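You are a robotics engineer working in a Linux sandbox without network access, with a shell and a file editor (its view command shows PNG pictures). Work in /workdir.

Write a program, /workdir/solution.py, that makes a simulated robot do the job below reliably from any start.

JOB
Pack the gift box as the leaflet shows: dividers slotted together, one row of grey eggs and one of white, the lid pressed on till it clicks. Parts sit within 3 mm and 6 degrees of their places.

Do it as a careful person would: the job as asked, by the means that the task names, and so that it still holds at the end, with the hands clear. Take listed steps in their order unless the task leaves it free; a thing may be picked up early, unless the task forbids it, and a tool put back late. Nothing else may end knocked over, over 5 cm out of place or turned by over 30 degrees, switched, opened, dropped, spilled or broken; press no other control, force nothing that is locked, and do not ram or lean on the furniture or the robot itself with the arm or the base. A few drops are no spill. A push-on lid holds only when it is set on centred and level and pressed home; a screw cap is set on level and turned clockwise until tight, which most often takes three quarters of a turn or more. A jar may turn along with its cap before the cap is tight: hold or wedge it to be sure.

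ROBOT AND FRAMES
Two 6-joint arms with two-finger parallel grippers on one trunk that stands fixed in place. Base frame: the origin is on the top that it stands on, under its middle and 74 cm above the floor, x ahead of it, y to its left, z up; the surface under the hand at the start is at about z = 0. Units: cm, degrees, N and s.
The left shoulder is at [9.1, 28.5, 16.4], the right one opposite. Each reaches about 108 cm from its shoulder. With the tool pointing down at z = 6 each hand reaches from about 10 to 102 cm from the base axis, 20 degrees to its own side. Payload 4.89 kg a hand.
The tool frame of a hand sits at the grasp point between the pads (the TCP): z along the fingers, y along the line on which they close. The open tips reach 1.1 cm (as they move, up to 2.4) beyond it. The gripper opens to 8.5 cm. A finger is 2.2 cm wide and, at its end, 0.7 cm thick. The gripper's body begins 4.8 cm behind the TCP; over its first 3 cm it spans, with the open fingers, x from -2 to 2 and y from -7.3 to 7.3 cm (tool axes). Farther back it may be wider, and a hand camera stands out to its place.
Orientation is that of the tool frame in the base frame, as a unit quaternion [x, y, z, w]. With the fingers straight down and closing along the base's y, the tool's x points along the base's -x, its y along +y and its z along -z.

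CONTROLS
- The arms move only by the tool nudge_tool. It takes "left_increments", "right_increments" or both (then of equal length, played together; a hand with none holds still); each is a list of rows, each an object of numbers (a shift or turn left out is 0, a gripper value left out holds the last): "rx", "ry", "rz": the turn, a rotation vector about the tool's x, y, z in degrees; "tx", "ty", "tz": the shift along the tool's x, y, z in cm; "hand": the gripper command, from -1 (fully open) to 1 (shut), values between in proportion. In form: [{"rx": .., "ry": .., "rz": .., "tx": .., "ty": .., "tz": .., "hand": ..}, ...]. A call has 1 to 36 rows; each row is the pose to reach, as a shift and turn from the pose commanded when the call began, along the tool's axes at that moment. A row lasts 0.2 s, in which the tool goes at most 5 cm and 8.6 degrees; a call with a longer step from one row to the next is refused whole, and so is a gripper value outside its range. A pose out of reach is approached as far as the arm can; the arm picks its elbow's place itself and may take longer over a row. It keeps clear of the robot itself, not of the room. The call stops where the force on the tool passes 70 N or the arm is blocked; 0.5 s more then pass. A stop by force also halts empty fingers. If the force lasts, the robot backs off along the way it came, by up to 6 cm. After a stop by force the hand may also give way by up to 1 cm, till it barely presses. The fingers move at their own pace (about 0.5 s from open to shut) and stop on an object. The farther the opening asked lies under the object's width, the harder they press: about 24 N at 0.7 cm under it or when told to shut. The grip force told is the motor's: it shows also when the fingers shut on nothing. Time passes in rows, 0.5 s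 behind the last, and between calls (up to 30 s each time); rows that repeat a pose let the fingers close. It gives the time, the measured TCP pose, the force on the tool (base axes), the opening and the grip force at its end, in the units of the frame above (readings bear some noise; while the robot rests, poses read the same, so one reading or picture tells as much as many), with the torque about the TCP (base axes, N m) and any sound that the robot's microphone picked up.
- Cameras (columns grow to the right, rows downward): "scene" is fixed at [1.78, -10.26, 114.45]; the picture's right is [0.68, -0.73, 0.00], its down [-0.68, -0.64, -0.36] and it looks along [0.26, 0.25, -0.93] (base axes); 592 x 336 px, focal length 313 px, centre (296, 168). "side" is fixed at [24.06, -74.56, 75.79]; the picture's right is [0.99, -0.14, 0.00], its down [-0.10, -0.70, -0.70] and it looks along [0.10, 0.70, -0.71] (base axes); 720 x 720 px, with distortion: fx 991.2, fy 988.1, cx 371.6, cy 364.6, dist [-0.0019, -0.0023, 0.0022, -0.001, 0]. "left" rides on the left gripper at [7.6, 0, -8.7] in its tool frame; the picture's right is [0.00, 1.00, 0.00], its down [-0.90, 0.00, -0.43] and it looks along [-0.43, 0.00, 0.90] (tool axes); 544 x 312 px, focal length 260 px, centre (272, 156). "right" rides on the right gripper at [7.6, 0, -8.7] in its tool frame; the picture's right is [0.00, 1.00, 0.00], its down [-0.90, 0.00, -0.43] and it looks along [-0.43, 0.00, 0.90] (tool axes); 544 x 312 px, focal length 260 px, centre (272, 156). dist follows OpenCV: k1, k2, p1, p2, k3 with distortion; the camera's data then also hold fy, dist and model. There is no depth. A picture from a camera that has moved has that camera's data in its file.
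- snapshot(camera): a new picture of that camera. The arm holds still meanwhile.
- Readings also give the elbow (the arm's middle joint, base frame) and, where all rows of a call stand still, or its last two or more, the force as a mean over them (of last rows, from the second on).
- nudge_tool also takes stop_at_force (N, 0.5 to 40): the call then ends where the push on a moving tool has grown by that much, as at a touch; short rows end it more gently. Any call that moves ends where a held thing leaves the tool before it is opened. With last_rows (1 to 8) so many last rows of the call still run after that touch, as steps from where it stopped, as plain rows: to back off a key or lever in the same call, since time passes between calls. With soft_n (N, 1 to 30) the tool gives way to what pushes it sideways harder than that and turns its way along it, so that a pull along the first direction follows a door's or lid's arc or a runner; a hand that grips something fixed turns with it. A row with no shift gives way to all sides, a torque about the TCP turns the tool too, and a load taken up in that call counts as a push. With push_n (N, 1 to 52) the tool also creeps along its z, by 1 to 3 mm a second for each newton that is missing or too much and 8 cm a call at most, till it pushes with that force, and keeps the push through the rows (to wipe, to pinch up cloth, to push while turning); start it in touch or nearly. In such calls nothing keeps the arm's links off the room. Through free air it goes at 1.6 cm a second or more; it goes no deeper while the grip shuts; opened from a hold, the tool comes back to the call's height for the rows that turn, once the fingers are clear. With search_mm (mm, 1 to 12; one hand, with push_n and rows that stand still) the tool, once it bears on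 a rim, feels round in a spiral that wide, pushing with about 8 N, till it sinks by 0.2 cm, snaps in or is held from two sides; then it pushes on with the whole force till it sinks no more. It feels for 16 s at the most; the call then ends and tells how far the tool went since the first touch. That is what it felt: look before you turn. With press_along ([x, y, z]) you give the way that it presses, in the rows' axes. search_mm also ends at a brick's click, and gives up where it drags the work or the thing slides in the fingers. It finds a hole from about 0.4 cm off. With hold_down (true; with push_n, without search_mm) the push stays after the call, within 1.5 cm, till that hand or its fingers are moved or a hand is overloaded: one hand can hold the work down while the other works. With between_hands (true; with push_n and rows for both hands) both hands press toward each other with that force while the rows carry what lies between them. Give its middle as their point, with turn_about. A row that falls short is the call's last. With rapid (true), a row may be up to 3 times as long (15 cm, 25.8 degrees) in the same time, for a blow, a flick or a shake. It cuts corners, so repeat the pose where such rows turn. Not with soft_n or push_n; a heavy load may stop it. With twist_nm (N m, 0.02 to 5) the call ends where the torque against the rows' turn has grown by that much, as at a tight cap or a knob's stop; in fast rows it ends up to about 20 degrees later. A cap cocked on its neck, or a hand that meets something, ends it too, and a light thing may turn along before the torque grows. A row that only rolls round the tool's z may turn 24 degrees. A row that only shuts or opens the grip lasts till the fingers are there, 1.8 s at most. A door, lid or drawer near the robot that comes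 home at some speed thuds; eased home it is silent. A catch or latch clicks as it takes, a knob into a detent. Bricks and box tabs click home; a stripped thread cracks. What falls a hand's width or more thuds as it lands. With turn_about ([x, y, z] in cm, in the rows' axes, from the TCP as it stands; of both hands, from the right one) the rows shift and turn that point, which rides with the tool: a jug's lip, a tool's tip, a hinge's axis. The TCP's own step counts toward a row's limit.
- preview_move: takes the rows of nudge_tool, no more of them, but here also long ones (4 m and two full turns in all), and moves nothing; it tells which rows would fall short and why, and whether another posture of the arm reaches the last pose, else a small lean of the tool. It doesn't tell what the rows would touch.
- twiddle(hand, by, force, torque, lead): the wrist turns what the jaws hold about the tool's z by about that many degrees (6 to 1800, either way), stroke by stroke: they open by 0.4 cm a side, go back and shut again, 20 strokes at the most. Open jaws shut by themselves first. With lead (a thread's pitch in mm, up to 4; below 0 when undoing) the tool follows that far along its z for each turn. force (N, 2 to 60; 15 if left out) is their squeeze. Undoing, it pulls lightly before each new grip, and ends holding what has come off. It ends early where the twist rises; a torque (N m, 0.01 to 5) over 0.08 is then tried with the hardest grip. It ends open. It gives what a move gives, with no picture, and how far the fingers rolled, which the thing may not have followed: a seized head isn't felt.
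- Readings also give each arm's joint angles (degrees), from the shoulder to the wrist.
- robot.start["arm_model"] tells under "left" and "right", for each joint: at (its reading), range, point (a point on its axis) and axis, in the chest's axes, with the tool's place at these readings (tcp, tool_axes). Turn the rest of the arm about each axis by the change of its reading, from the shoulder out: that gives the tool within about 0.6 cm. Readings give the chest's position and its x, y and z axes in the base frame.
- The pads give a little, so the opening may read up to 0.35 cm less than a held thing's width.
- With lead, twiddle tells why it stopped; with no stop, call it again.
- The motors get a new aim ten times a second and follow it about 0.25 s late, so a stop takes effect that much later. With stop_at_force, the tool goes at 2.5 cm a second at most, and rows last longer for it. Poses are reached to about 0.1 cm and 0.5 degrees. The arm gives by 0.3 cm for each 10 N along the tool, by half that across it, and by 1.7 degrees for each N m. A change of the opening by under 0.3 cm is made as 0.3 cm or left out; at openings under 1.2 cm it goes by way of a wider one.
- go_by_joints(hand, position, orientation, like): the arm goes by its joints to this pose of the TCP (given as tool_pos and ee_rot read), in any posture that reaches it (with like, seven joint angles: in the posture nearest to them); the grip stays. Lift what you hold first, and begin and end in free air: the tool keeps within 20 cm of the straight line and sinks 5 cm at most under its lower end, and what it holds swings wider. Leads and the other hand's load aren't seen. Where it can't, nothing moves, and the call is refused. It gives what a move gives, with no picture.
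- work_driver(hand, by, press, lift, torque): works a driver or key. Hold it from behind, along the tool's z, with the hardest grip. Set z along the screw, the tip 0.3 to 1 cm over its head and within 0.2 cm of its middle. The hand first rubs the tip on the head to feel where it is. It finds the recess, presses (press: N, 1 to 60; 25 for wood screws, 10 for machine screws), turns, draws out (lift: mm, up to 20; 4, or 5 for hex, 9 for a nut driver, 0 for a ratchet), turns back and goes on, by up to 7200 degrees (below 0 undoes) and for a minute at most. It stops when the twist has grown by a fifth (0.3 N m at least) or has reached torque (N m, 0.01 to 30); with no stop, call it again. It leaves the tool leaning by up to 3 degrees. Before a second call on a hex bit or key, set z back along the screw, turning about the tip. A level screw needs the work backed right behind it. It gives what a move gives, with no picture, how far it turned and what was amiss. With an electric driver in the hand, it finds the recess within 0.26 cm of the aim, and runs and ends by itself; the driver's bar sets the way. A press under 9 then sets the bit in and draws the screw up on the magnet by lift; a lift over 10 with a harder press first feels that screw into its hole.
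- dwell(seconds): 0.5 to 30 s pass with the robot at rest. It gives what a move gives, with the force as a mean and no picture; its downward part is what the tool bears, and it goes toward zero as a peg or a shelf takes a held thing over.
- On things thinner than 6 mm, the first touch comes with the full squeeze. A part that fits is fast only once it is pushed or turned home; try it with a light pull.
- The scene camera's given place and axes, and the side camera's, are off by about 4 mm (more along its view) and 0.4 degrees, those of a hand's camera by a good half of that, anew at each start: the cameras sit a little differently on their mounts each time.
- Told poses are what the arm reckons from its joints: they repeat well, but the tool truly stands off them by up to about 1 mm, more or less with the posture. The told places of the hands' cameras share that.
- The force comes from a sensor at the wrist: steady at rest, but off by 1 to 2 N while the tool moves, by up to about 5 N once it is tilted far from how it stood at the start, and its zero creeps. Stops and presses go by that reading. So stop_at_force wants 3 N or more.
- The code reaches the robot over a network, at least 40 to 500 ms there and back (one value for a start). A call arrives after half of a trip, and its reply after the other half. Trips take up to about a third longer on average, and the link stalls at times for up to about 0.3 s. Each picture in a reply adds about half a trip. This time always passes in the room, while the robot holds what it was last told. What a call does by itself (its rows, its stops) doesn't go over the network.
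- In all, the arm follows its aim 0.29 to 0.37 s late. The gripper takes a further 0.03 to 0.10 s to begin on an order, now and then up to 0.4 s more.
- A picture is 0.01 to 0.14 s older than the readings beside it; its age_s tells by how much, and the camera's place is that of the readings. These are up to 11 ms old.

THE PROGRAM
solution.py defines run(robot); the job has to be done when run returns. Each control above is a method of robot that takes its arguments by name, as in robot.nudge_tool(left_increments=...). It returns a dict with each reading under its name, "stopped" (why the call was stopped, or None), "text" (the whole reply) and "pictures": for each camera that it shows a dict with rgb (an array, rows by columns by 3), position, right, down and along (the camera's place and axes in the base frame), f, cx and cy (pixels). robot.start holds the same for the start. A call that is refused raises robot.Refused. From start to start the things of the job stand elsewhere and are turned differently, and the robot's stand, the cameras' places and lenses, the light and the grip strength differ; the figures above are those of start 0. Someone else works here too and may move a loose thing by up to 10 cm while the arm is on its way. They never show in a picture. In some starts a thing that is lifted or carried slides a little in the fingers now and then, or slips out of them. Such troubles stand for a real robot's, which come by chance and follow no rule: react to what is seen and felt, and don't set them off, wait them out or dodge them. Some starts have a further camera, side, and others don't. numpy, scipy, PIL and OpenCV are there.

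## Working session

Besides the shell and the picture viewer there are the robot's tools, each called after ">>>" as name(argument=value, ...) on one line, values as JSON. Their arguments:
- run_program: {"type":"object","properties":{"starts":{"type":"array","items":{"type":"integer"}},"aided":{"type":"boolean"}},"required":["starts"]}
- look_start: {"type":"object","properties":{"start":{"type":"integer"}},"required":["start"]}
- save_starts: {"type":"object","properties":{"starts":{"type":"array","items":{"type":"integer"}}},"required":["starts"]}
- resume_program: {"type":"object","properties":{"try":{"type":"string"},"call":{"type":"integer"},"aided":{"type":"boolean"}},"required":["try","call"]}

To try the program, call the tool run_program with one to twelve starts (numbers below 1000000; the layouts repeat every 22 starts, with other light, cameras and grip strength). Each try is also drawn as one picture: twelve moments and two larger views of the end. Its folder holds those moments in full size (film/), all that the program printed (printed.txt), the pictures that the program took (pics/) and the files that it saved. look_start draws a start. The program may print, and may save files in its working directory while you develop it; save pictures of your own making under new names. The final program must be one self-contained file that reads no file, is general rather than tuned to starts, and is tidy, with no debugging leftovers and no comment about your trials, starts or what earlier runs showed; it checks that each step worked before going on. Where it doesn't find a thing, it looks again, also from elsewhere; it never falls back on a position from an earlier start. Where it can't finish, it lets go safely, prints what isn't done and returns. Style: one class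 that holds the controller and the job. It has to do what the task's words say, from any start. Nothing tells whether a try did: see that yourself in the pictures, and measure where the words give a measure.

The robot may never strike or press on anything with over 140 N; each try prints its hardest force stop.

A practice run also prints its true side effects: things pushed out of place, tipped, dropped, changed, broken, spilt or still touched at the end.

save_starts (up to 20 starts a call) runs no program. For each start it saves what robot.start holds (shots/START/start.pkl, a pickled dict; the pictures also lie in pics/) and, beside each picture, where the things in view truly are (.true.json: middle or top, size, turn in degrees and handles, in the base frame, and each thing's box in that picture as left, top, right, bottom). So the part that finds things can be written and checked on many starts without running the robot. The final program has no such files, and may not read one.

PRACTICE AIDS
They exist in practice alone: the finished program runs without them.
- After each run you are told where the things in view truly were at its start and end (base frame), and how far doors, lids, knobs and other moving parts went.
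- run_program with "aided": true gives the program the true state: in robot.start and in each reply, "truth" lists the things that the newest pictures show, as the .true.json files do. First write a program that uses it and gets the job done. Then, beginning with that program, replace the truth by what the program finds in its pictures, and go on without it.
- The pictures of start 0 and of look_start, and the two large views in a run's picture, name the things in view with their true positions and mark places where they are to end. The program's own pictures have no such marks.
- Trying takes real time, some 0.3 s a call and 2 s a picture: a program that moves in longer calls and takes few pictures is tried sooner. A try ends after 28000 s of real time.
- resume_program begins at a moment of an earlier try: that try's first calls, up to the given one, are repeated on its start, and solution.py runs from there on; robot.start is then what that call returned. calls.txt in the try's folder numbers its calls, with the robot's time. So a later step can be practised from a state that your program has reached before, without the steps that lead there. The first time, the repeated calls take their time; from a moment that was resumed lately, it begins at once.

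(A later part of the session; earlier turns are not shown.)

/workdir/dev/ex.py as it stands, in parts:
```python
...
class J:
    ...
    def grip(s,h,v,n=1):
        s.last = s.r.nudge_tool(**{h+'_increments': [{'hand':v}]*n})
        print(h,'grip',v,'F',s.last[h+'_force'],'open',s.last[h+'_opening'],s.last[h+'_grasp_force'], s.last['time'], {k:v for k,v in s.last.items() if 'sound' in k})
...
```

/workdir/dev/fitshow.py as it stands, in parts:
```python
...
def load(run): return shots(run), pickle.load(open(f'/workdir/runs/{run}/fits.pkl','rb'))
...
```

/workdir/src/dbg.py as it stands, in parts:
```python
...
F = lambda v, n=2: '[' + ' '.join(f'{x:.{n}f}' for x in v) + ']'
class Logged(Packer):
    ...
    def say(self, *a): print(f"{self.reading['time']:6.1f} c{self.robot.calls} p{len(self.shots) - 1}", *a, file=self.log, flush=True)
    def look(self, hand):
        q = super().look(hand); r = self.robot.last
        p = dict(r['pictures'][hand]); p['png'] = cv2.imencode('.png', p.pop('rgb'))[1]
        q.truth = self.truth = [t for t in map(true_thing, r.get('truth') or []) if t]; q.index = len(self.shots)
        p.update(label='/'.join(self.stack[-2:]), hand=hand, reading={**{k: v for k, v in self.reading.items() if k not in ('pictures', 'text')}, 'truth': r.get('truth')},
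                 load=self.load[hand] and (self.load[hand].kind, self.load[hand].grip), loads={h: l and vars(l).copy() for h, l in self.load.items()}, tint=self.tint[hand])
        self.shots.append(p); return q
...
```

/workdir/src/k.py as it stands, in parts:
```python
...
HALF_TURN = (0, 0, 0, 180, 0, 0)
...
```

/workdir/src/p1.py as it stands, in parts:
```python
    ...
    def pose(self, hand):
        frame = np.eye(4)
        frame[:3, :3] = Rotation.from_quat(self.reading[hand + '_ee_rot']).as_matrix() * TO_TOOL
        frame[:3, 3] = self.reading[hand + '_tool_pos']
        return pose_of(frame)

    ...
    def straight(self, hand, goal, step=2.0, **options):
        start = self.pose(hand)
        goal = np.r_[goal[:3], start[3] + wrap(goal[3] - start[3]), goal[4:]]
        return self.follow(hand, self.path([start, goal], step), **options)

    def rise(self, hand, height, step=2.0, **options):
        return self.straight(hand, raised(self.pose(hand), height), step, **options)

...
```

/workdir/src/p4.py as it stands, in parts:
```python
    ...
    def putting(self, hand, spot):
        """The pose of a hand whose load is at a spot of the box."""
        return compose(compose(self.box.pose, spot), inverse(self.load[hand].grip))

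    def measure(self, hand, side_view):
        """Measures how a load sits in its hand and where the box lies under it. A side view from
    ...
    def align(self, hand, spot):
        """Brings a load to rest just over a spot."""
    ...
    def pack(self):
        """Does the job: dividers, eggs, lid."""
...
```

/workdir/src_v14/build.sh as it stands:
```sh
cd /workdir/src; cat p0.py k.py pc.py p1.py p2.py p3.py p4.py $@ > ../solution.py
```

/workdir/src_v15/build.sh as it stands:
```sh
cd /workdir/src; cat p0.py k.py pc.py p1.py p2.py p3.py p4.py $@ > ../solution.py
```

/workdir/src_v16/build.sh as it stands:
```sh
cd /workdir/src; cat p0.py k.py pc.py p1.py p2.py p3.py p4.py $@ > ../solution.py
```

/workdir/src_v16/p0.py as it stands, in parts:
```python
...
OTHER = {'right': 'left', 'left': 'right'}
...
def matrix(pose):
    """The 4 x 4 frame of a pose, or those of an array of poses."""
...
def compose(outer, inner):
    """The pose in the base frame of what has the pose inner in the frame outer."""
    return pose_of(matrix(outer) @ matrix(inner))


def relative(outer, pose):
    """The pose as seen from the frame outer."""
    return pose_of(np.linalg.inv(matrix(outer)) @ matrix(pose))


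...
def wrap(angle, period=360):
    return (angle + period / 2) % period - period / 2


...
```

View /workdir/dev/m1.png

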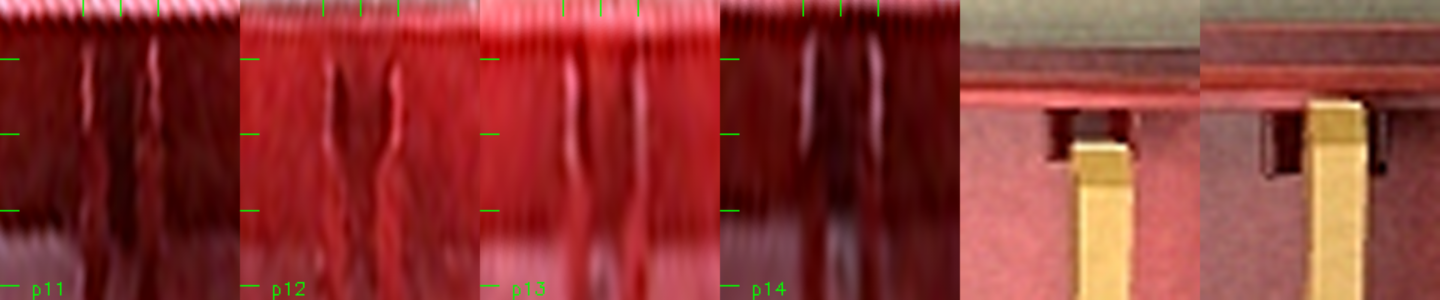

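```bash
cd /workdir; cat > src/hook.py <<'EOF'

# ---- practice harness: how the long divider's far end is caught
def hook_place(self, hand, spot):
    spot = min(spot, compose(spot, HALF_TURN), key=lambda w: abs(wrap(self.putting(hand, w)[3] - self.pose(hand)[3])))
    for push in (0.35, 0.15, 0.0, -0.1, -0.2, 0.35, 0.15, 0.0, -0.1, 0.35):
        self.align(hand, spot)
        end = -np.sign(np.cos(np.radians(self.load[hand].grip[3]))); corner = np.array([9.25 * end, 0, -1.4, 0, 0, 0]); R = []
        for inward, height, slope in ((0.35, 3.5, 5), (0.35, 2.15, 5), (-push, 2.15, 5), (-push, 2.15, 0)):
            tilted = compose(corner + (-inward * end, 0, height, 0, slope * end, 0), -corner)
            st = self.straight(hand, self.putting(hand, compose(spot, tilted)), 0.4, stop_at_force=6)
            M = matrix(self.pose(hand))[:3, :3]; R.append(np.r_[self.reading[hand + '_force'] @ M, self.reading[hand + '_torque'] @ M])
        g0 = self.load[hand].grip.copy(); self.look(hand); T = [t for t in self.truth if t.kind == 'long']
        try: self.measure(hand, [self.look(OTHER[hand])])
        except RuntimeError: pass
        self.say('HOOK', push, 'tilt', T and T[0].tilt, 'seen %.1f' % relative(g0, self.load[hand].grip)[4], 'fx', F([r[0] for r in R], 1), 'fz', F([r[2] for r in R], 1), 'ty', F([r[4] for r in R]), st)
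        self.rise(hand, 4, 1)
    raise SystemExit
Logged.place = hook_place
def run(robot):
    try: Logged(robot).pack()
    except SystemExit: pass
EOF
sh src/build.sh dbg.py hook.py; python3 -c "import solution"; grep -h "measure long n" runs/02*/log.txt | awk '{print $6}' | sort | uniq -c
```

```text
     82 n2
```

>>> run_program(starts=[111,66,26], aided=true)

```text
start 111: the program ran to its end; ended at 418 s after 230 calls; force stops 0; side effects: eg long is still touched; picture: runs/030_start111/film.png
truly, at the start (base frame, cm): gift box middle [28.3, -1.4, 1.7], turned 2.0 degrees; long divider middle [44.3, -29.5, 2.4], turned -90.0 degrees; short divider middle [35.9, -29.5, 2.4], turned -90.0 degrees; short divider middle [40.1, -29.5, 2.4], turned -90.0 degrees; grey duck egg middle [39.9, 25.4, 2.3], turned 89.0 degrees; grey duck egg middle [27.0, 39.6, 2.3], turned 31.0 degrees; grey duck egg middle [10.6, -7.8, 2.3], turned -10.0 degrees; white duck egg middle [43.3, 21.6, 2.3], turned -57.0 degrees; white duck egg middle [44.0, 34.5, 2.3], turned 26.0 degrees; white duck egg middle [36.0, -14.1, 2.3], turned -46.0 degrees; clear lid middle [16.4, -24.7, 3.1], turned -29.0 degrees; leaflet middle [58.6, -2.7, 13.3], turned -89.0 degrees; divider stand middle [40.1, -29.5, 1.0], turned -90.0 degrees; egg flat middle [27.2, 22.0, 0.6], turned -90.0 degrees
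truly, at the end (base frame, cm): gift box middle [26.1, -2.9, 1.7], turned 1.0 degrees; long divider middle [26.1, -2.8, 7.7], turned -180.0 degrees; short divider middle [35.9, -29.5, 2.4], turned -90.0 degrees; short divider middle [40.1, -29.5, 2.4], turned -90.0 degrees; grey duck egg middle [39.9, 25.4, 2.3], turned 89.0 degrees; grey duck egg middle [27.0, 39.6, 2.3], turned 31.0 degrees; grey duck egg middle [10.6, -7.8, 2.3], turned -10.0 degrees; white duck egg middle [43.3, 21.6, 2.3], turned -57.0 degrees; white duck egg middle [44.0, 34.5, 2.3], turned 26.0 degrees; white duck egg middle [36.0, -14.1, 2.3], turned -46.0 degrees; clear lid middle [16.4, -24.7, 3.1], turned -29.0 degrees; egg flat middle [27.2, 22.0, 0.6], turned -90.0 degrees; leaflet middle [58.6, -2.7, 13.3], turned -89.0 degrees; divider stand middle [40.1, -29.5, 1.0], turned -90.0 degrees

start 66: the program ran to its end; ended at 444 s after 224 calls; force stops 0; side effects: eg long is still touched; picture: runs/030_start66/film.png
truly, at the start (base frame, cm): gift box middle [30.4, 0.1, 1.7], turned 103.0 degrees; long divider middle [48.9, -25.0, 2.4], turned -87.0 degrees; short divider middle [40.5, -25.4, 2.4], turned -87.0 degrees; short divider middle [44.7, -25.2, 2.4], turned -87.0 degrees; grey duck egg middle [34.9, 40.1, 2.3], turned -92.0 degrees; grey duck egg middle [45.5, 26.6, 2.3], turned 21.0 degrees; grey duck egg middle [7.9, 26.6, 2.3], turned 161.0 degrees; white duck egg middle [21.4, 45.3, 2.3], turned -128.0 degrees; white duck egg middle [16.9, 16.0, 2.3], turned 25.0 degrees; white duck egg middle [44.7, 5.4, 2.3], turned 56.0 degrees; clear lid middle [15.2, -26.8, 3.1], turned 163.0 degrees; leaflet middle [64.1, 0.0, 13.3], turned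 -90.0 degrees; divider stand middle [44.7, -25.2, 1.0], turned -87.0 degrees; egg flat middle [32.2, 27.0, 0.6], turned -90.0 degrees
truly, at the end (base frame, cm): gift box middle [30.5, -1.6, 1.7], turned 102.0 degrees; long divider middle [30.5, -1.6, 7.8], turned -78.0 degrees; short divider middle [40.5, -25.4, 2.4], turned -87.0 degrees; short divider middle [44.7, -25.2, 2.4], turned -87.0 degrees; grey duck egg middle [34.9, 40.1, 2.3], turned -92.0 degrees; grey duck egg middle [45.5, 26.6, 2.3], turned 21.0 degrees; grey duck egg middle [7.9, 26.6, 2.3], turned 161.0 degrees; white duck egg middle [21.4, 45.3, 2.3], turned -128.0 degrees; white duck egg middle [16.9, 16.0, 2.3], turned 25.0 degrees; white duck egg middle [44.7, 5.4, 2.3], turned 56.0 degrees; clear lid middle [15.2, -26.8, 3.1], turned 163.0 degrees; leaflet middle [64.1, 0.0, 13.3], turned -90.0 degrees; divider stand middle [44.7, -25.2, 1.0], turned -87.0 degrees; egg flat middle [32.2, 27.0, 0.6], turned -90.0 degrees

start 26: the program ran to its end; ended at 323 s after 204 calls; force stops 0; side effects: eg long is still touched; picture: runs/030_start26/film.png
truly, at the start (base frame, cm): gift box middle [32.9, -3.8, 1.7], turned -88.0 degrees; long divider middle [48.7, -21.2, 2.4], turned -75.0 degrees; short divider middle [40.6, -23.5, 2.4], turned -75.0 degrees; short divider middle [44.7, -22.4, 2.4], turned -75.0 degrees; grey duck egg middle [19.4, 0.9, 2.3], turned 96.0 degrees; grey duck egg middle [45.6, 11.1, 2.3], turned -59.0 degrees; grey duck egg middle [32.7, 46.7, 2.3], turned -81.0 degrees; white duck egg middle [9.9, 17.6, 2.3], turned -168.0 degrees; white duck egg middle [11.1, 6.9, 2.3], turned -62.0 degrees; white duck egg middle [46.2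, -0.2, 2.3], turned -105.0 degrees; clear lid middle [10.0, -16.5, 3.1], turned 28.0 degrees; leaflet middle [63.2, 0.8, 13.3], turned -90.0 degrees; divider stand middle [44.7, -22.4, 1.0], turned -75.0 degrees; egg flat middle [32.2, 27.0, 0.6], turned -90.0 degrees
truly, at the end (base frame, cm): gift box middle [32.9, -1.9, 1.7], turned -88.0 degrees; long divider middle [32.9, -2.0, 7.9], turned -88.0 degrees; short divider middle [40.6, -23.5, 2.4], turned -75.0 degrees; short divider middle [44.7, -22.4, 2.4], turned -75.0 degrees; grey duck egg middle [19.4, 0.9, 2.3], turned 96.0 degrees; grey duck egg middle [45.6, 11.1, 2.3], turned -59.0 degrees; grey duck egg middle [32.7, 46.7, 2.3], turned -81.0 degrees; white duck egg middle [9.9, 17.6, 2.3], turned -168.0 degrees; white duck egg middle [11.1, 6.9, 2.3], turned -62.0 degrees; white duck egg middle [46.2, -0.2, 2.3], turned -105.0 degrees; clear lid middle [10.0, -16.5, 3.1], turned 28.0 degrees; leaflet middle [63.2, 0.8, 13.3], turned -90.0 degrees; divider stand middle [44.7, -22.4, 1.0], turned -75.0 degrees; egg flat middle [32.2, 27.0, 0.6], turned -90.0 degrees
```

```bash
cd /workdir; for r in runs/030_*; do echo $r; grep -E "HOOK|SETB" $r/log.txt | cut -d' ' -f5- | cut -c1-150; done
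```

```text
runs/030_start111
HOOK 0.35 tilt 3 seen 0.4 fx [0.4 0.1 0.4 0.0] fz [-0.5 0.1 -1.0 -0.2] ty [0.04 0.01 0.03 -0.06] False
HOOK 0.15 tilt 3 seen -0.1 fx [0.2 0.2 0.9 -0.2] fz [-1.0 -0.1 0.0 -0.3] ty [0.02 0.03 0.07 -0.02] False
HOOK 0.0 tilt 4 seen 0.9 fx [-0.2 0.4 0.5 -0.4] fz [-0.8 -0.5 -0.1 -0.3] ty [-0.04 0.05 0.01 -0.07] False
HOOK -0.1 tilt 4 seen 1.3 fx [0.1 0.1 0.4 -0.2] fz [-0.3 -0.5 -0.2 -0.5] ty [0.00 0.00 0.02 -0.04] False
HOOK -0.2 tilt 4 seen -2.0 fx [0.2 -0.0 -0.3 -1.9] fz [-0.2 -0.2 -0.5 4.5] ty [0.01 -0.01 -0.07 -0.46] False
HOOK 0.35 tilt 3 seen 0.5 fx [0.1 0.1 0.3 0.3] fz [-0.9 -0.3 -0.8 0.2] ty [-0.01 -0.01 -0.01 0.04] False
HOOK 0.15 tilt 4 seen 1.1 fx [-0.0 -0.2 0.3 -0.1] fz [-0.8 -0.2 -1.0 -0.1] ty [-0.01 -0.04 0.04 -0.03] False
HOOK 0.0 tilt 4 seen 0.1 fx [0.3 0.1 0.4 -0.1] fz [-1.1 -0.3 0.0 0.1] ty [0.03 0.01 -0.03 -0.02] False
HOOK -0.1 tilt 3 seen 0.2 fx [0.2 0.4 0.5 -0.0] fz [-0.8 -0.1 -0.2 0.2] ty [0.02 0.04 0.06 -0.02] False
HOOK 0.35 tilt 4 seen 0.2 fx [-0.2 -0.1 0.6 -0.3] fz [-0.5 0.1 -0.9 0.1] ty [-0.04 -0.05 0.03 -0.05] False
runs/030_start26
HOOK 0.35 tilt 0 seen -0.5 fx [0.1 0.4 0.3 -0.4] fz [-0.5 -0.2 -0.1 0.1] ty [0.01 0.06 0.04 -0.07] False
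HOOK 0.15 tilt 0 seen -0.0 fx [0.1 0.2 0.6 -0.1] fz [-0.1 0.3 -0.1 0.1] ty [0.01 0.04 0.05 -0.03] False
HOOK 0.0 tilt 1 seen 0.0 fx [0.3 0.2 -0.0 0.1] fz [0.2 -0.5 0.0 0.0] ty [0.02 0.01 -0.03 -0.01] False
HOOK -0.1 tilt 1 seen -0.3 fx [-0.4 0.1 -0.6 -0.9] fz [-0.3 0.2 0.1 0.6] ty [-0.05 -0.02 -0.11 -0.10] False
HOOK -0.2 tilt 3 seen 0.5 fx [0.1 0.3 -0.1 -1.9] fz [-0.1 0.3 -0.2 3.6] ty [0.02 0.04 -0.03 -0.46] False
HOOK 0.35 tilt 1 seen 0.3 fx [-0.2 -0.5 -0.3 -0.5] fz [-0.5 -0.4 -0.1 -0.1] ty [-0.04 -0.09 -0.07 -0.08] False
HOOK 0.15 tilt 1 seen 0.2 fx [-0.2 0.2 0.8 -0.2] fz [-0.2 0.3 -0.0 0.4] ty [-0.04 0.01 0.07 -0.02] False
HOOK 0.0 tilt 1 seen -0.4 fx [-0.6 -0.4 0.4 0.1] fz [-0.4 -0.1 -0.3 0.1] ty [-0.08 -0.07 0.01 0.00] False
HOOK -0.1 tilt 1 seen -0.0 fx [-0.5 -0.0 0.2 -0.3] fz [-0.7 -0.1 -0.3 0.4] ty [-0.09 -0.02 0.01 -0.05] False
HOOK 0.35 tilt 1 seen -0.4 fx [0.3 -0.2 -0.2 -0.3] fz [-0.6 0.1 0.0 0.3] ty [0.04 -0.04 -0.04 -0.05] False
runs/030_start66
HOOK 0.35 tilt 0 seen 0.2 fx [-0.3 -0.2 0.4 0.1] fz [-0.5 0.4 -0.1 0.3] ty [-0.03 0.00 0.06 -0.05] False
HOOK 0.15 tilt 2 seen -0.0 fx [0.2 0.5 0.5 0.2] fz [-0.4 0.1 0.4 0.3] ty [0.04 0.08 0.09 0.06] False
HOOK 0.0 tilt 3 seen 0.1 fx [0.3 0.2 0.2 0.3] fz [-0.5 -0.3 -0.1 -0.0] ty [0.05 0.04 0.04 0.07] False
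HOOK -0.1 tilt 2 seen -0.3 fx [0.1 0.1 0.4 0.5] fz [-0.3 0.2 -0.3 -0.6] ty [0.03 0.01 0.07 0.07] False
HOOK -0.2 tilt 3 seen -1.4 fx [0.0 0.4 0.4 -1.2] fz [-0.8 -0.1 -0.2 3.4] ty [0.00 0.07 0.06 -0.33] False
HOOK 0.35 tilt 2 seen -0.3 fx [0.3 0.6 0.9 0.2] fz [-0.8 -0.2 -0.2 -0.2] ty [0.05 0.09 0.08 0.10] False
HOOK 0.15 tilt 3 seen 0.1 fx [0.0 0.0 1.5 0.6] fz [-0.5 -0.3 -0.7 -0.8] ty [0.01 0.01 0.18 0.09] False
HOOK 0.0 tilt 2 seen 0.0 fx [0.5 0.2 0.6 0.4] fz [-0.9 -0.6 -0.5 -0.5] ty [0.10 0.07 0.04 0.08] False
HOOK -0.1 tilt 3 seen 0.1 fx [0.3 0.1 0.4 -0.1] fz [-1.0 -0.3 -0.6 -0.4] ty [0.04 0.02 0.06 0.05] False
HOOK 0.35 tilt 2 seen -0.2 fx [0.4 0.3 0.7 0.3] fz [-0.9 -0.3 -0.4 -0.6] ty [0.06 0.06 0.11 0.05] False
```

```bash
cd /workdir; ls; ls src dev; cat src/build.sh; grep -n "def hook_in" -A45 src/p4.py
```

```text
dev
pics
runs
shots
solution.py
src
src_v1
src_v13
src_v14
src_v15
src_v16
start0
dev:
__pycache__
boxtop.py
cache.py
chroma.py
crop.py
dl.sh
ed.py
eg.sh
egg4.py
eggstat.py
ex.py
fake.py
fallen.py
fin
final_v16.py
fitbox.py
fitdiv.py
fitshow.py
flt.sh
gfit.py
judge.py
kin.py
lean.py
lean2.py
lg.sh
m1.png
m2.png
mont.py
mount.py
moved.py
offline.py
post.py
probe_an.py
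refit.py
routes.py
sh.py
sk.sh
skew.py
slope.py
sr.py
summ.py
t_cal.py
t_div.py
t_egg3.py
t_eggs.py
t_held.py
t_held2.py
t_search.py
tj.py
trace.py
truth.py
up.py
vis.py
wayup.py
wb.py

src:
build.sh
dbg.py
drop.py
hook.py
k.py
odd.py
p0.py
p1.py
p2.py
p3.py
p4.py
pc.py
skew.py
stub.py
cd /workdir/src; cat p0.py k.py pc.py p1.py p2.py p3.py p4.py $@ > ../solution.py
160:    def hook_in(self, hand, spot):
161-        """Leads the end of the long divider that the camera sees between its ribs and up to the
162-        wall, so that the other end is sure to clear the wall too."""
163-        end = -np.sign(np.cos(np.radians(self.load[hand].grip[3])))
164-        corner = np.array([9.25 * end, 0, -1.4, 0, 0, 0])
165-        for inward, height, slope in ((0.25, 3.5, 5), (0.25, 2.15, 5), (-0.15, 2.15, 5), (-0.15, 2.15, 0)):
166-            tilted = compose(corner + (-inward * end, 0, height, 0, slope * end, 0), -corner)
167-            if self.straight(hand, self.putting(hand, compose(spot, tilted)), 0.4, stop_at_force=6):
168-                return False
169-        return True
170-
171-    def lower(self, hand, spot):
172-        """Lowers a load into a spot; tells whether it went home."""
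173-        kind, goal = self.load[hand].kind, self.putting(hand, spot)
174-        if kind == 'long':
175-            if not self.hook_in(hand, spot):
176-                return False
177-        else:
178-            self.straight(hand, np.r_[goal[:2], self.pose(hand)[2], goal[3:]])
179-        if kind in EGGS:
180-            tips = (self.arm(hand, goal, self.opening(hand))[0][0, FINGERS:, 2] - RADII[FINGERS:]).min()
181-            goal = raised(goal, max(RIM - tips, 0))
182-            self.straight(hand, goal, 0.5, stop_at_force=5)
183-            return self.pose(hand)[2] - goal[2] < 0.6
184-        self.clicked = False
185-        self.straight(hand, raised(goal, -0.3), 0.3, stop_at_force=6)
186-        if self.pose(hand)[2] - goal[2] > 0.9:
187-            return False
188-        self.rise(hand, -1.8, 0.2, stop_at_force=28 if kind == 'lid' else 12)
189-        return self.clicked if kind == 'lid' else self.pose(hand)[2] - goal[2] < 0.35
190-
191-    def let_go(self, hand):
192-        thing, load, self.load[hand] = self.held(hand), self.load[hand], None
193-        if load.kind in EGGS:
194-            thing.pose[2:] = min(thing.pose[2], 2.65), thing.pose[3], 0, 0
195-        self.things.append(thing)
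196-        self.set_grip(hand, load.width + (0.6 if load.kind in EGGS else 1.3))
197-        self.withdraw(hand, 8)
198-
199-    def place(self, hand, spot):
200-        """Puts a load into a spot, either way round, and lets go."""
201-        def comfort(way):
202-            goal = self.putting(hand, way)
203-            room = self.spare_room(hand, [goal, raised(goal, 8)], self.opening(hand), self.load[hand]).min()
204-            return min(room, 1.5) - abs(wrap(goal[3] - self.pose(hand)[3])) / 400
205-
```

```bash
cd /workdir; wc -l src/*.py; cat src/p4.py
```

```text
    97 src/dbg.py
    25 src/drop.py
    21 src/hook.py
    69 src/k.py
    33 src/odd.py
   146 src/p0.py
   215 src/p1.py
   273 src/p2.py
   258 src/p3.py
   364 src/p4.py
    31 src/pc.py
    22 src/skew.py
   136 src/stub.py
  1690 total
    # ------------------------------------------------------------------ taking

    def follow_thing(self, plan):
        """Looks at the thing to be taken; tells how far the pose for grasping it has moved."""
        thing, before = plan.thing, compose(plan.thing.pose, plan.grip)
        if not self.track([self.look(plan.hand)], thing, LYING[thing.kind]):
            self.forget(thing)
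            raise RuntimeError(f'the {NAMES[thing.kind]} is no longer where it was seen')
        change = relative(before, compose(thing.pose, plan.grip))
        return max(np.linalg.norm(change[:3]), abs(change[3]) / 15)

    def approach(self, thing, spot):
        """Chooses how to take a thing, and brings the open hand over it."""
        for _ in range(4):
            plan = self.choose([thing], spot)
            self.active, grasp = plan.hand, compose(thing.pose, plan.grip)
            self.failed.append((plan.hand, grasp))
            self.set_grip(plan.hand, plan.width + plan.play)
            self.travel(plan.hand, backed(grasp, HOVER), [grasp])
            if self.follow_thing(plan) < 0.8:
                return plan
            self.failed.pop()
        raise RuntimeError(f'the {NAMES[thing.kind]} does not keep its place')

    def grasp(self, plan):
        """Goes down over a thing, makes sure that it is still there, and shuts the hand on it."""
        hand, thing = plan.hand, plan.thing
        self.straight(hand, backed(compose(thing.pose, plan.grip), 4.5), stop_at_force=8)
        if self.follow_thing(plan) > 1.5:
            raise RuntimeError(f'the {NAMES[thing.kind]} was moved')
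        grasp = compose(thing.pose, plan.grip)
        self.straight(hand, backed(grasp, 3.5), stop_at_force=8)
        self.straight(hand, grasp, 0.5, stop_at_force=4)
        if apart(self.pose(hand), grasp) > 0.5:
            raise RuntimeError(f'something is in the way beside the {NAMES[thing.kind]}')
        if thing.kind not in DIVIDERS and self.follow_thing(plan) > 0.8:
            raise RuntimeError(f'the {NAMES[thing.kind]} was moved')
        self.set_grip(hand, 0)
        if not 0.55 * plan.width < self.opening(hand) < 1.1 * plan.width + 0.2:
            self.set_grip(hand, plan.width + plan.play)
            raise RuntimeError(f'the {hand} hand did not get hold of the {NAMES[thing.kind]}')
        grip = relative(self.pose(hand), thing.pose) * (1, 0, 1, 1, 1, 1)
        if thing.kind not in EGGS:
            squared = [3] if thing.kind in DIVIDERS and plan.width > 1 else [3, 5]
            grip[squared] = 180 * np.round(grip[squared] / 180)
        self.load[hand] = SimpleNamespace(kind=thing.kind, grip=grip, width=self.opening(hand), origin=self.pose(hand))
        self.forget(thing)

    def lift(self, hand):
        """Lifts a load. A divider that lies on the stand is first tipped up about its lower edge,
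        as it can be wedged between the ribs."""
        thing = self.held(hand)
        rising, side = np.sign(matrix(thing.pose)[2, 2:0:-1])
        if thing.kind in DIVIDERS and self.opening(hand) > 2.4 and thing.pose[2] > 1.1:
            edge = compose(thing.pose, (0, 0, -1.4 * rising, 0, 0, 0))
            tipped = compose(edge, (0, 0, 0, 0, 0, -20 * rising * side))
            self.straight(hand, compose(tipped, relative(edge, self.pose(hand))), 0.3, stop_at_force=8)
        self.withdraw(hand, 8)

    def held(self, hand):
        load = self.load[hand]
        return SimpleNamespace(kind=load.kind, pose=compose(self.pose(hand), load.grip))

    def meetings(self, giver):
        """Poses of a divider in the air, each with a grip for the other hand, the best first."""
        taker, load = OTHER[giver], self.load[giver]
        plates = np.array([(x, y, 24, yaw, 0, roll) for x in (26, 33, 40) for y in (-12, 0, 12)
                           for yaw in range(0, 360, 30) for roll in (-90, -55, -35, 35, 55, 90)])
        gives, meetings = compose(plates, inverse(load.grip)), []
        along, height, _ = HOLDS[load.kind]
        for flip in (0, 180):
            grip = compose((0, 0, 0, flip, 0, 0), (along, 0, height, 0, 0, 0))
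            takes = compose(plates, grip)
            room = [self.own_room(giver, gives, 4, load, FREE_HEIGHT), self.own_room(giver, backed(gives, HOVER), 4)]
            for poses in (takes, backed(takes, HOVER)):
                between = sphere_gaps(self.arm(taker, poses, 3)[0], RADII, self.arm(giver, gives, 3)[0], RADII)
                room += [self.own_room(taker, poses, 3, None, FREE_HEIGHT), between - 2]
            upright = np.minimum(matrix(gives)[:, 2, 2], matrix(takes)[:, 2, 2])
            merit = np.minimum(room, 2).min(0) + np.minimum(room, 6).mean(0) / 2 + 3 * upright
            meetings += zip(merit, gives, [grip] * len(gives))
        return [(give, grip) for _, give, grip in sorted(meetings, key=lambda meeting: -meeting[0])[:6]]

    def hand_over(self, giver):
        """Passes a divider to the other hand, which takes it by its faces, the right way up."""
        taker, load = OTHER[giver], self.load[giver]
        self.set_grip(taker, 3)
        for give, grip in self.meetings(giver):
            if self.reach(giver, give) and self.reach(taker, backed(compose(self.held(giver).pose, grip), HOVER)):
                break
        else:
            raise RuntimeError('the hands cannot meet')
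        for distance in (5, 0):
            plate, by_edges = self.held(giver), load.width > 1
            if by_edges and not self.track([self.look(hand) for hand in HANDS], plate, FALLEN):
                raise RuntimeError(f'the {NAMES[load.kind]} is not seen in the {giver} hand')
            load.grip = relative(self.pose(giver), plate.pose)
            if self.straight(taker, backed(compose(plate.pose, grip), distance), 1, stop_at_force=5):
                raise RuntimeError('the hands touched')
        self.set_grip(taker, 0)
        if not 0.15 < self.opening(taker) < 0.5:
            self.set_grip(taker, 3)
            raise RuntimeError(f'the {taker} hand did not get hold of the {NAMES[load.kind]}')
        self.load[giver] = None
        origin = compose((*load.origin[:2], 1.4, load.origin[3], 0, 0), grip)
        self.load[taker] = SimpleNamespace(kind=load.kind, grip=inverse(grip), width=self.opening(taker), origin=origin)
        self.active = taker
        self.set_grip(giver, load.width + 1.5)
        self.straight(giver, backed(self.pose(giver), HOVER))
        return taker

    # ----------------------------------------------------------------- placing

    def putting(self, hand, spot):
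        """The pose of a hand whose load is at a spot of the box."""
        return compose(compose(self.box.pose, spot), inverse(self.load[hand].grip))

    def measure(self, hand, side_view):
        """Measures how a load sits in its hand and where the box lies under it. A side view from
        the other hand shows the box that a lid covers. For a divider it shows height and slope,
        once it is tied in by the box that both cameras see."""
        held, own = self.held(hand), [self.look(hand)]
        if held.kind == 'lid':
            before, pictures = self.box.pose, own
            if side_view:
                self.find_box(side_view)
                change = relative(before, self.box.pose)
                self.box.pose = compose(before, change * (0.4 if np.linalg.norm(change[:3]) < 0.3 else 1))
        else:
            self.find_box(own)
            tie, pictures = SimpleNamespace(kind='box', pose=self.box.pose), own + side_view
            if side_view and self.track(side_view, tie, TIED):
                side_view[0].pose = compose(self.box.pose, relative(tie.pose, side_view[0].pose))
        if not self.track(pictures, held, HELD[held.kind]) and held.kind not in EGGS:
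            raise RuntimeError(f'the {NAMES[held.kind]} is not seen in the {hand} hand')
        self.load[hand].grip = relative(self.pose(hand), held.pose)

    def align(self, hand, spot):
        """Brings a load to rest just over a spot."""
        kind, other = self.load[hand].kind, OTHER[hand]
        side_view = []
        for _ in range(3):
            goal = self.putting(hand, spot)
            self.travel(hand, raised(goal, 8), [goal])
            if kind not in EGGS:
                place = raised(compose(self.box.pose, spot), 3)
                yaws = place[3] + np.add.outer((90, 270), (0, -20, 20, -40, 40)).ravel()
                side_view = self.view(other, place, 32, yaws, (-30, -20, -40, -8))
            self.measure(hand, side_view)
            if apart(self.putting(hand, spot), goal) < 2:
                break
        for _ in range(3):
            goal = self.putting(hand, spot)
            if self.shared_room(hand, goal, self.opening(hand), self.load[hand], self.pose(other))[0] < 0.5:
                self.travel(hand, self.pose(hand), [goal])
            self.straight(hand, raised(goal, 2.4 if kind == 'lid' else 3.7), stop_at_force=8)
            self.measure(hand, [self.look(other)] if side_view and kind != 'lid' else [])
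            if apart(self.putting(hand, spot), goal) < 0.25:
                break

    def hook_in(self, hand, spot):
        """Leads the end of the long divider that the camera sees between its ribs and up to the
        wall, so that the other end is sure to clear the wall too."""
        end = -np.sign(np.cos(np.radians(self.load[hand].grip[3])))
        corner = np.array([9.25 * end, 0, -1.4, 0, 0, 0])
        for inward, height, slope in ((0.25, 3.5, 5), (0.25, 2.15, 5), (-0.15, 2.15, 5), (-0.15, 2.15, 0)):
            tilted = compose(corner + (-inward * end, 0, height, 0, slope * end, 0), -corner)
            if self.straight(hand, self.putting(hand, compose(spot, tilted)), 0.4, stop_at_force=6):
                return False
        return True

    def lower(self, hand, spot):
        """Lowers a load into a spot; tells whether it went home."""
        kind, goal = self.load[hand].kind, self.putting(hand, spot)
        if kind == 'long':
            if not self.hook_in(hand, spot):
                return False
        else:
            self.straight(hand, np.r_[goal[:2], self.pose(hand)[2], goal[3:]])
        if kind in EGGS:
            tips = (self.arm(hand, goal, self.opening(hand))[0][0, FINGERS:, 2] - RADII[FINGERS:]).min()
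            goal = raised(goal, max(RIM - tips, 0))
            self.straight(hand, goal, 0.5, stop_at_force=5)
            return self.pose(hand)[2] - goal[2] < 0.6
        self.clicked = False
        self.straight(hand, raised(goal, -0.3), 0.3, stop_at_force=6)
        if self.pose(hand)[2] - goal[2] > 0.9:
            return False
        self.rise(hand, -1.8, 0.2, stop_at_force=28 if kind == 'lid' else 12)
        return self.clicked if kind == 'lid' else self.pose(hand)[2] - goal[2] < 0.35

    def let_go(self, hand):
        thing, load, self.load[hand] = self.held(hand), self.load[hand], None
        if load.kind in EGGS:
            thing.pose[2:] = min(thing.pose[2], 2.65), thing.pose[3], 0, 0
        self.things.append(thing)
        self.set_grip(hand, load.width + (0.6 if load.kind in EGGS else 1.3))
        self.withdraw(hand, 8)

    def place(self, hand, spot):
        """Puts a load into a spot, either way round, and lets go."""
        def comfort(way):
            goal = self.putting(hand, way)
            room = self.spare_room(hand, [goal, raised(goal, 8)], self.opening(hand), self.load[hand]).min()
            return min(room, 1.5) - abs(wrap(goal[3] - self.pose(hand)[3])) / 400

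        spot = max(spot, compose(spot, HALF_TURN), key=comfort)
        for x, y in ((0, 0), (0, 0), (0.1, 0.08), (-0.1, -0.08), (-0.1, 0.08), (0.1, -0.08)):
            self.align(hand, spot)
            if self.lower(hand, compose(spot, (x, y, 0, 0, 0, 0))):
                return self.let_go(hand)
            self.rise(hand, 4, 1)
        self.jams += 1
        raise RuntimeError(f'the {NAMES[self.load[hand].kind]} does not go into its place')

    def set_right(self, hand, pose, spot):
        """Brings an egg that has been gripped where it lay in its cell level and to the cell's middle.
        On the way it eases back a divider that is turned into the cell."""
        grip = relative(self.pose(hand), np.r_[pose[:2], spot[2], pose[3:5], 0]) * (1, 0, 1, 1, 1, 1)
        grip[3] -= SWIVEL * np.sin(np.radians(2 * grip[3]))
        self.load[hand].grip, spot = grip, facing(spot, relative(self.box.pose, pose))
        self.rise(hand, 0.3)
        if abs(self.skew) > 2:
            goal = self.putting(hand, np.add(spot, (EASE * np.sign(self.skew), 0, 0, 0, 0, 0)))
            self.straight(hand, np.r_[goal[:2], self.pose(hand)[2], goal[3:]], 0.2, stop_at_force=6)
        self.lower(hand, spot)
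        self.let_go(hand)

    # ----------------------------------------------------------------- the job

    def loose(self, kind, spot, distance):
        """The parts of a kind that lie within a distance of a spot and are not yet known to sit well."""
        return [t for t in self.things if t.kind == kind and apart(t.pose, compose(self.box.pose, spot)) < distance]

    def skew_into(self, pictures, spot):
        """The angle by which a short divider is turned into an egg's cell; its sign tells on which side."""
        angles = [0.0]
        for kind, place in SPOTS[1:3]:
            square, side = compose(self.box.pose, place), np.sign(place[0] - spot[0])
            divider = SimpleNamespace(kind=kind, pose=square)
            if abs(place[0] - spot[0]) < 4 and self.track(pictures, divider, SKEWED):
                angles.append(side * max(relative(square, divider.pose)[3] * side * np.sign(spot[1]), 0))
        return max(angles, key=abs)

    def misfit(self, thing, spot):
        """How far a part is off its spot, seen from two sides, as a share of what is allowed.
        For an egg, the dividers beside it count too."""
        kind = thing.kind
        if kind in EGGS:
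            self.find_slope(thing)
        height, pitches = thing.pose[2], (12, 0, 25) if kind in EGGS else (-25, -12, 0, 12)
        pictures = self.look_around(thing.pose, 26, thing.pose[3] + np.array([90, 270]), pitches)
        if kind != 'lid':
            self.find_box(pictures)
        if not self.track(pictures, thing, PLACED[kind]):
            raise RuntimeError(f'the {NAMES[kind]} is not seen where it was put')
        if kind in EGGS:
            thing.pose[2], self.skew = height, self.skew_into(pictures, spot)
        x, y, z, yaw, pitch, _ = relative(compose(self.box.pose, spot), thing.pose)
        if kind == 'lid':
            return abs(z) / 1.25 if self.clicked else np.inf
        if kind in EGGS:
            return max(np.hypot(x, y) / 0.3, z / 1.1, abs(wrap(yaw, 180)) / 6, abs(pitch) / 6, abs(self.skew) / 6)
        return max(abs(x) / 1.25, abs(y) / 0.45, z / 0.6, abs(wrap(yaw, 180)) / 6, abs(pitch) / 4.4)

    def select(self, kind, spot):
        """The part to take for a spot, after a close look at it. One that lies wrongly there comes first."""
        def candidates():
            return self.loose(kind, spot, 4.4 if kind in EGGS else 11) or self.loose(kind, spot, np.inf)

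        if not candidates():
            self.survey()
        if kind in DIVIDERS and candidates():
            self.study(self.choose(candidates(), spot).thing.pose)
        while candidates():
            thing = self.choose(candidates(), spot).thing
            if kind not in EGGS or self.loose(kind, spot, 0.9) or self.find_slope(thing):
                return thing
            self.forget(thing)
        raise RuntimeError(f'no {NAMES[kind]} is seen')

    def install(self, kind, spot):
        """Fetches a part and puts it into a spot, or sets right an egg that lies in its cell."""
        self.handled, thing = True, self.select(kind, spot)
        measured, in_cell = thing.pose, kind in EGGS and self.loose(kind, spot, 0.9) and abs(thing.pose[4]) < 40
        plan = self.approach(thing, spot)
        self.grasp(plan)
        if in_cell and apart(measured, thing.pose) < 0.9:
            self.set_right(plan.hand, measured, spot)
        else:
            self.lift(plan.hand)
            self.place(plan.hand if plan.direct else self.hand_over(plan.hand), spot)
        self.failed.pop()

    def free_hands(self):
        """Lifts the hands clear, and sets down what one still holds where it was taken."""
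        for hand in HANDS:
            if self.pose(hand)[2] < 14:
                self.withdraw(hand, 16 - self.pose(hand)[2])
        for hand in HANDS:
            if self.load[hand]:
                origin = self.load[hand].origin
                self.travel(hand, raised(origin, 8), [origin])
                self.straight(hand, origin, 0.5, stop_at_force=4)
                self.let_go(hand)

    def fill(self, kind, spot):
        """Sees to it that a spot holds its part; tells whether it does. A part is set right until
        it sits well within what is allowed; the margin asked for shrinks each time."""
        self.failed, self.caution, self.jams, troubled, limit = [], 0.0, 0, False, 0.6
        for attempt in range(20):
            if self.jams == 3:
                break
            try:
                if troubled:
                    self.free_hands()
                if self.uncalibrated or troubled and (attempt % 5 == 0 or self.pose(self.active)[2] > 35):
                    self.survey()
                elif troubled:
                    self.study(self.pose(self.active))
                troubled = False
                for thing in self.loose(kind, spot, 1.5):
                    misfit = self.misfit(thing, spot)
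                    if misfit < limit:
                        if misfit > 1:
                            print(f'A {NAMES[kind]} could not be set as exactly as asked.')
                        self.forget(thing)
                        self.packed.add((kind, spot))
                        return True
                    limit = min(limit + 0.1 * (misfit < 2.5), 1.3)
                self.install(kind, spot)
            except (RuntimeError, self.robot.Refused) as setback:
                print(f'Setback: {setback}.')
                troubled = True
        return False

    def fill_all(self, spots):
        """Fills some spots and goes over them again, until a round finds nothing to set right."""
        for _ in range(4):
            self.handled = False
            for kind, spot in spots:
                if (kind, spot) in self.packed:
                    self.packed.remove((kind, spot))
                    self.things.append(SimpleNamespace(kind=kind, pose=compose(self.box.pose, spot)))
                if not self.fill(kind, spot):
                    return False
            if not self.handled:
                break
        return True

    def pack(self):
        """Does the job: dividers, eggs, lid."""
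        for hand in HANDS:
            self.rise(hand, 38 - self.pose(hand)[2], 4)
        if not (self.fill_all(SPOTS[:3]) and self.fill_all(SPOTS[3:-1]) and self.fill(*SPOTS[-1])):
            print('Not done:', ', '.join(NAMES[kind] for kind, spot in SPOTS if (kind, spot) not in self.packed))
        for _ in range(3):
            try:
                return self.free_hands()
            except (RuntimeError, self.robot.Refused) as setback:
                print(f'Setback: {setback}.')


def run(robot):
    Packer(robot).pack()
```

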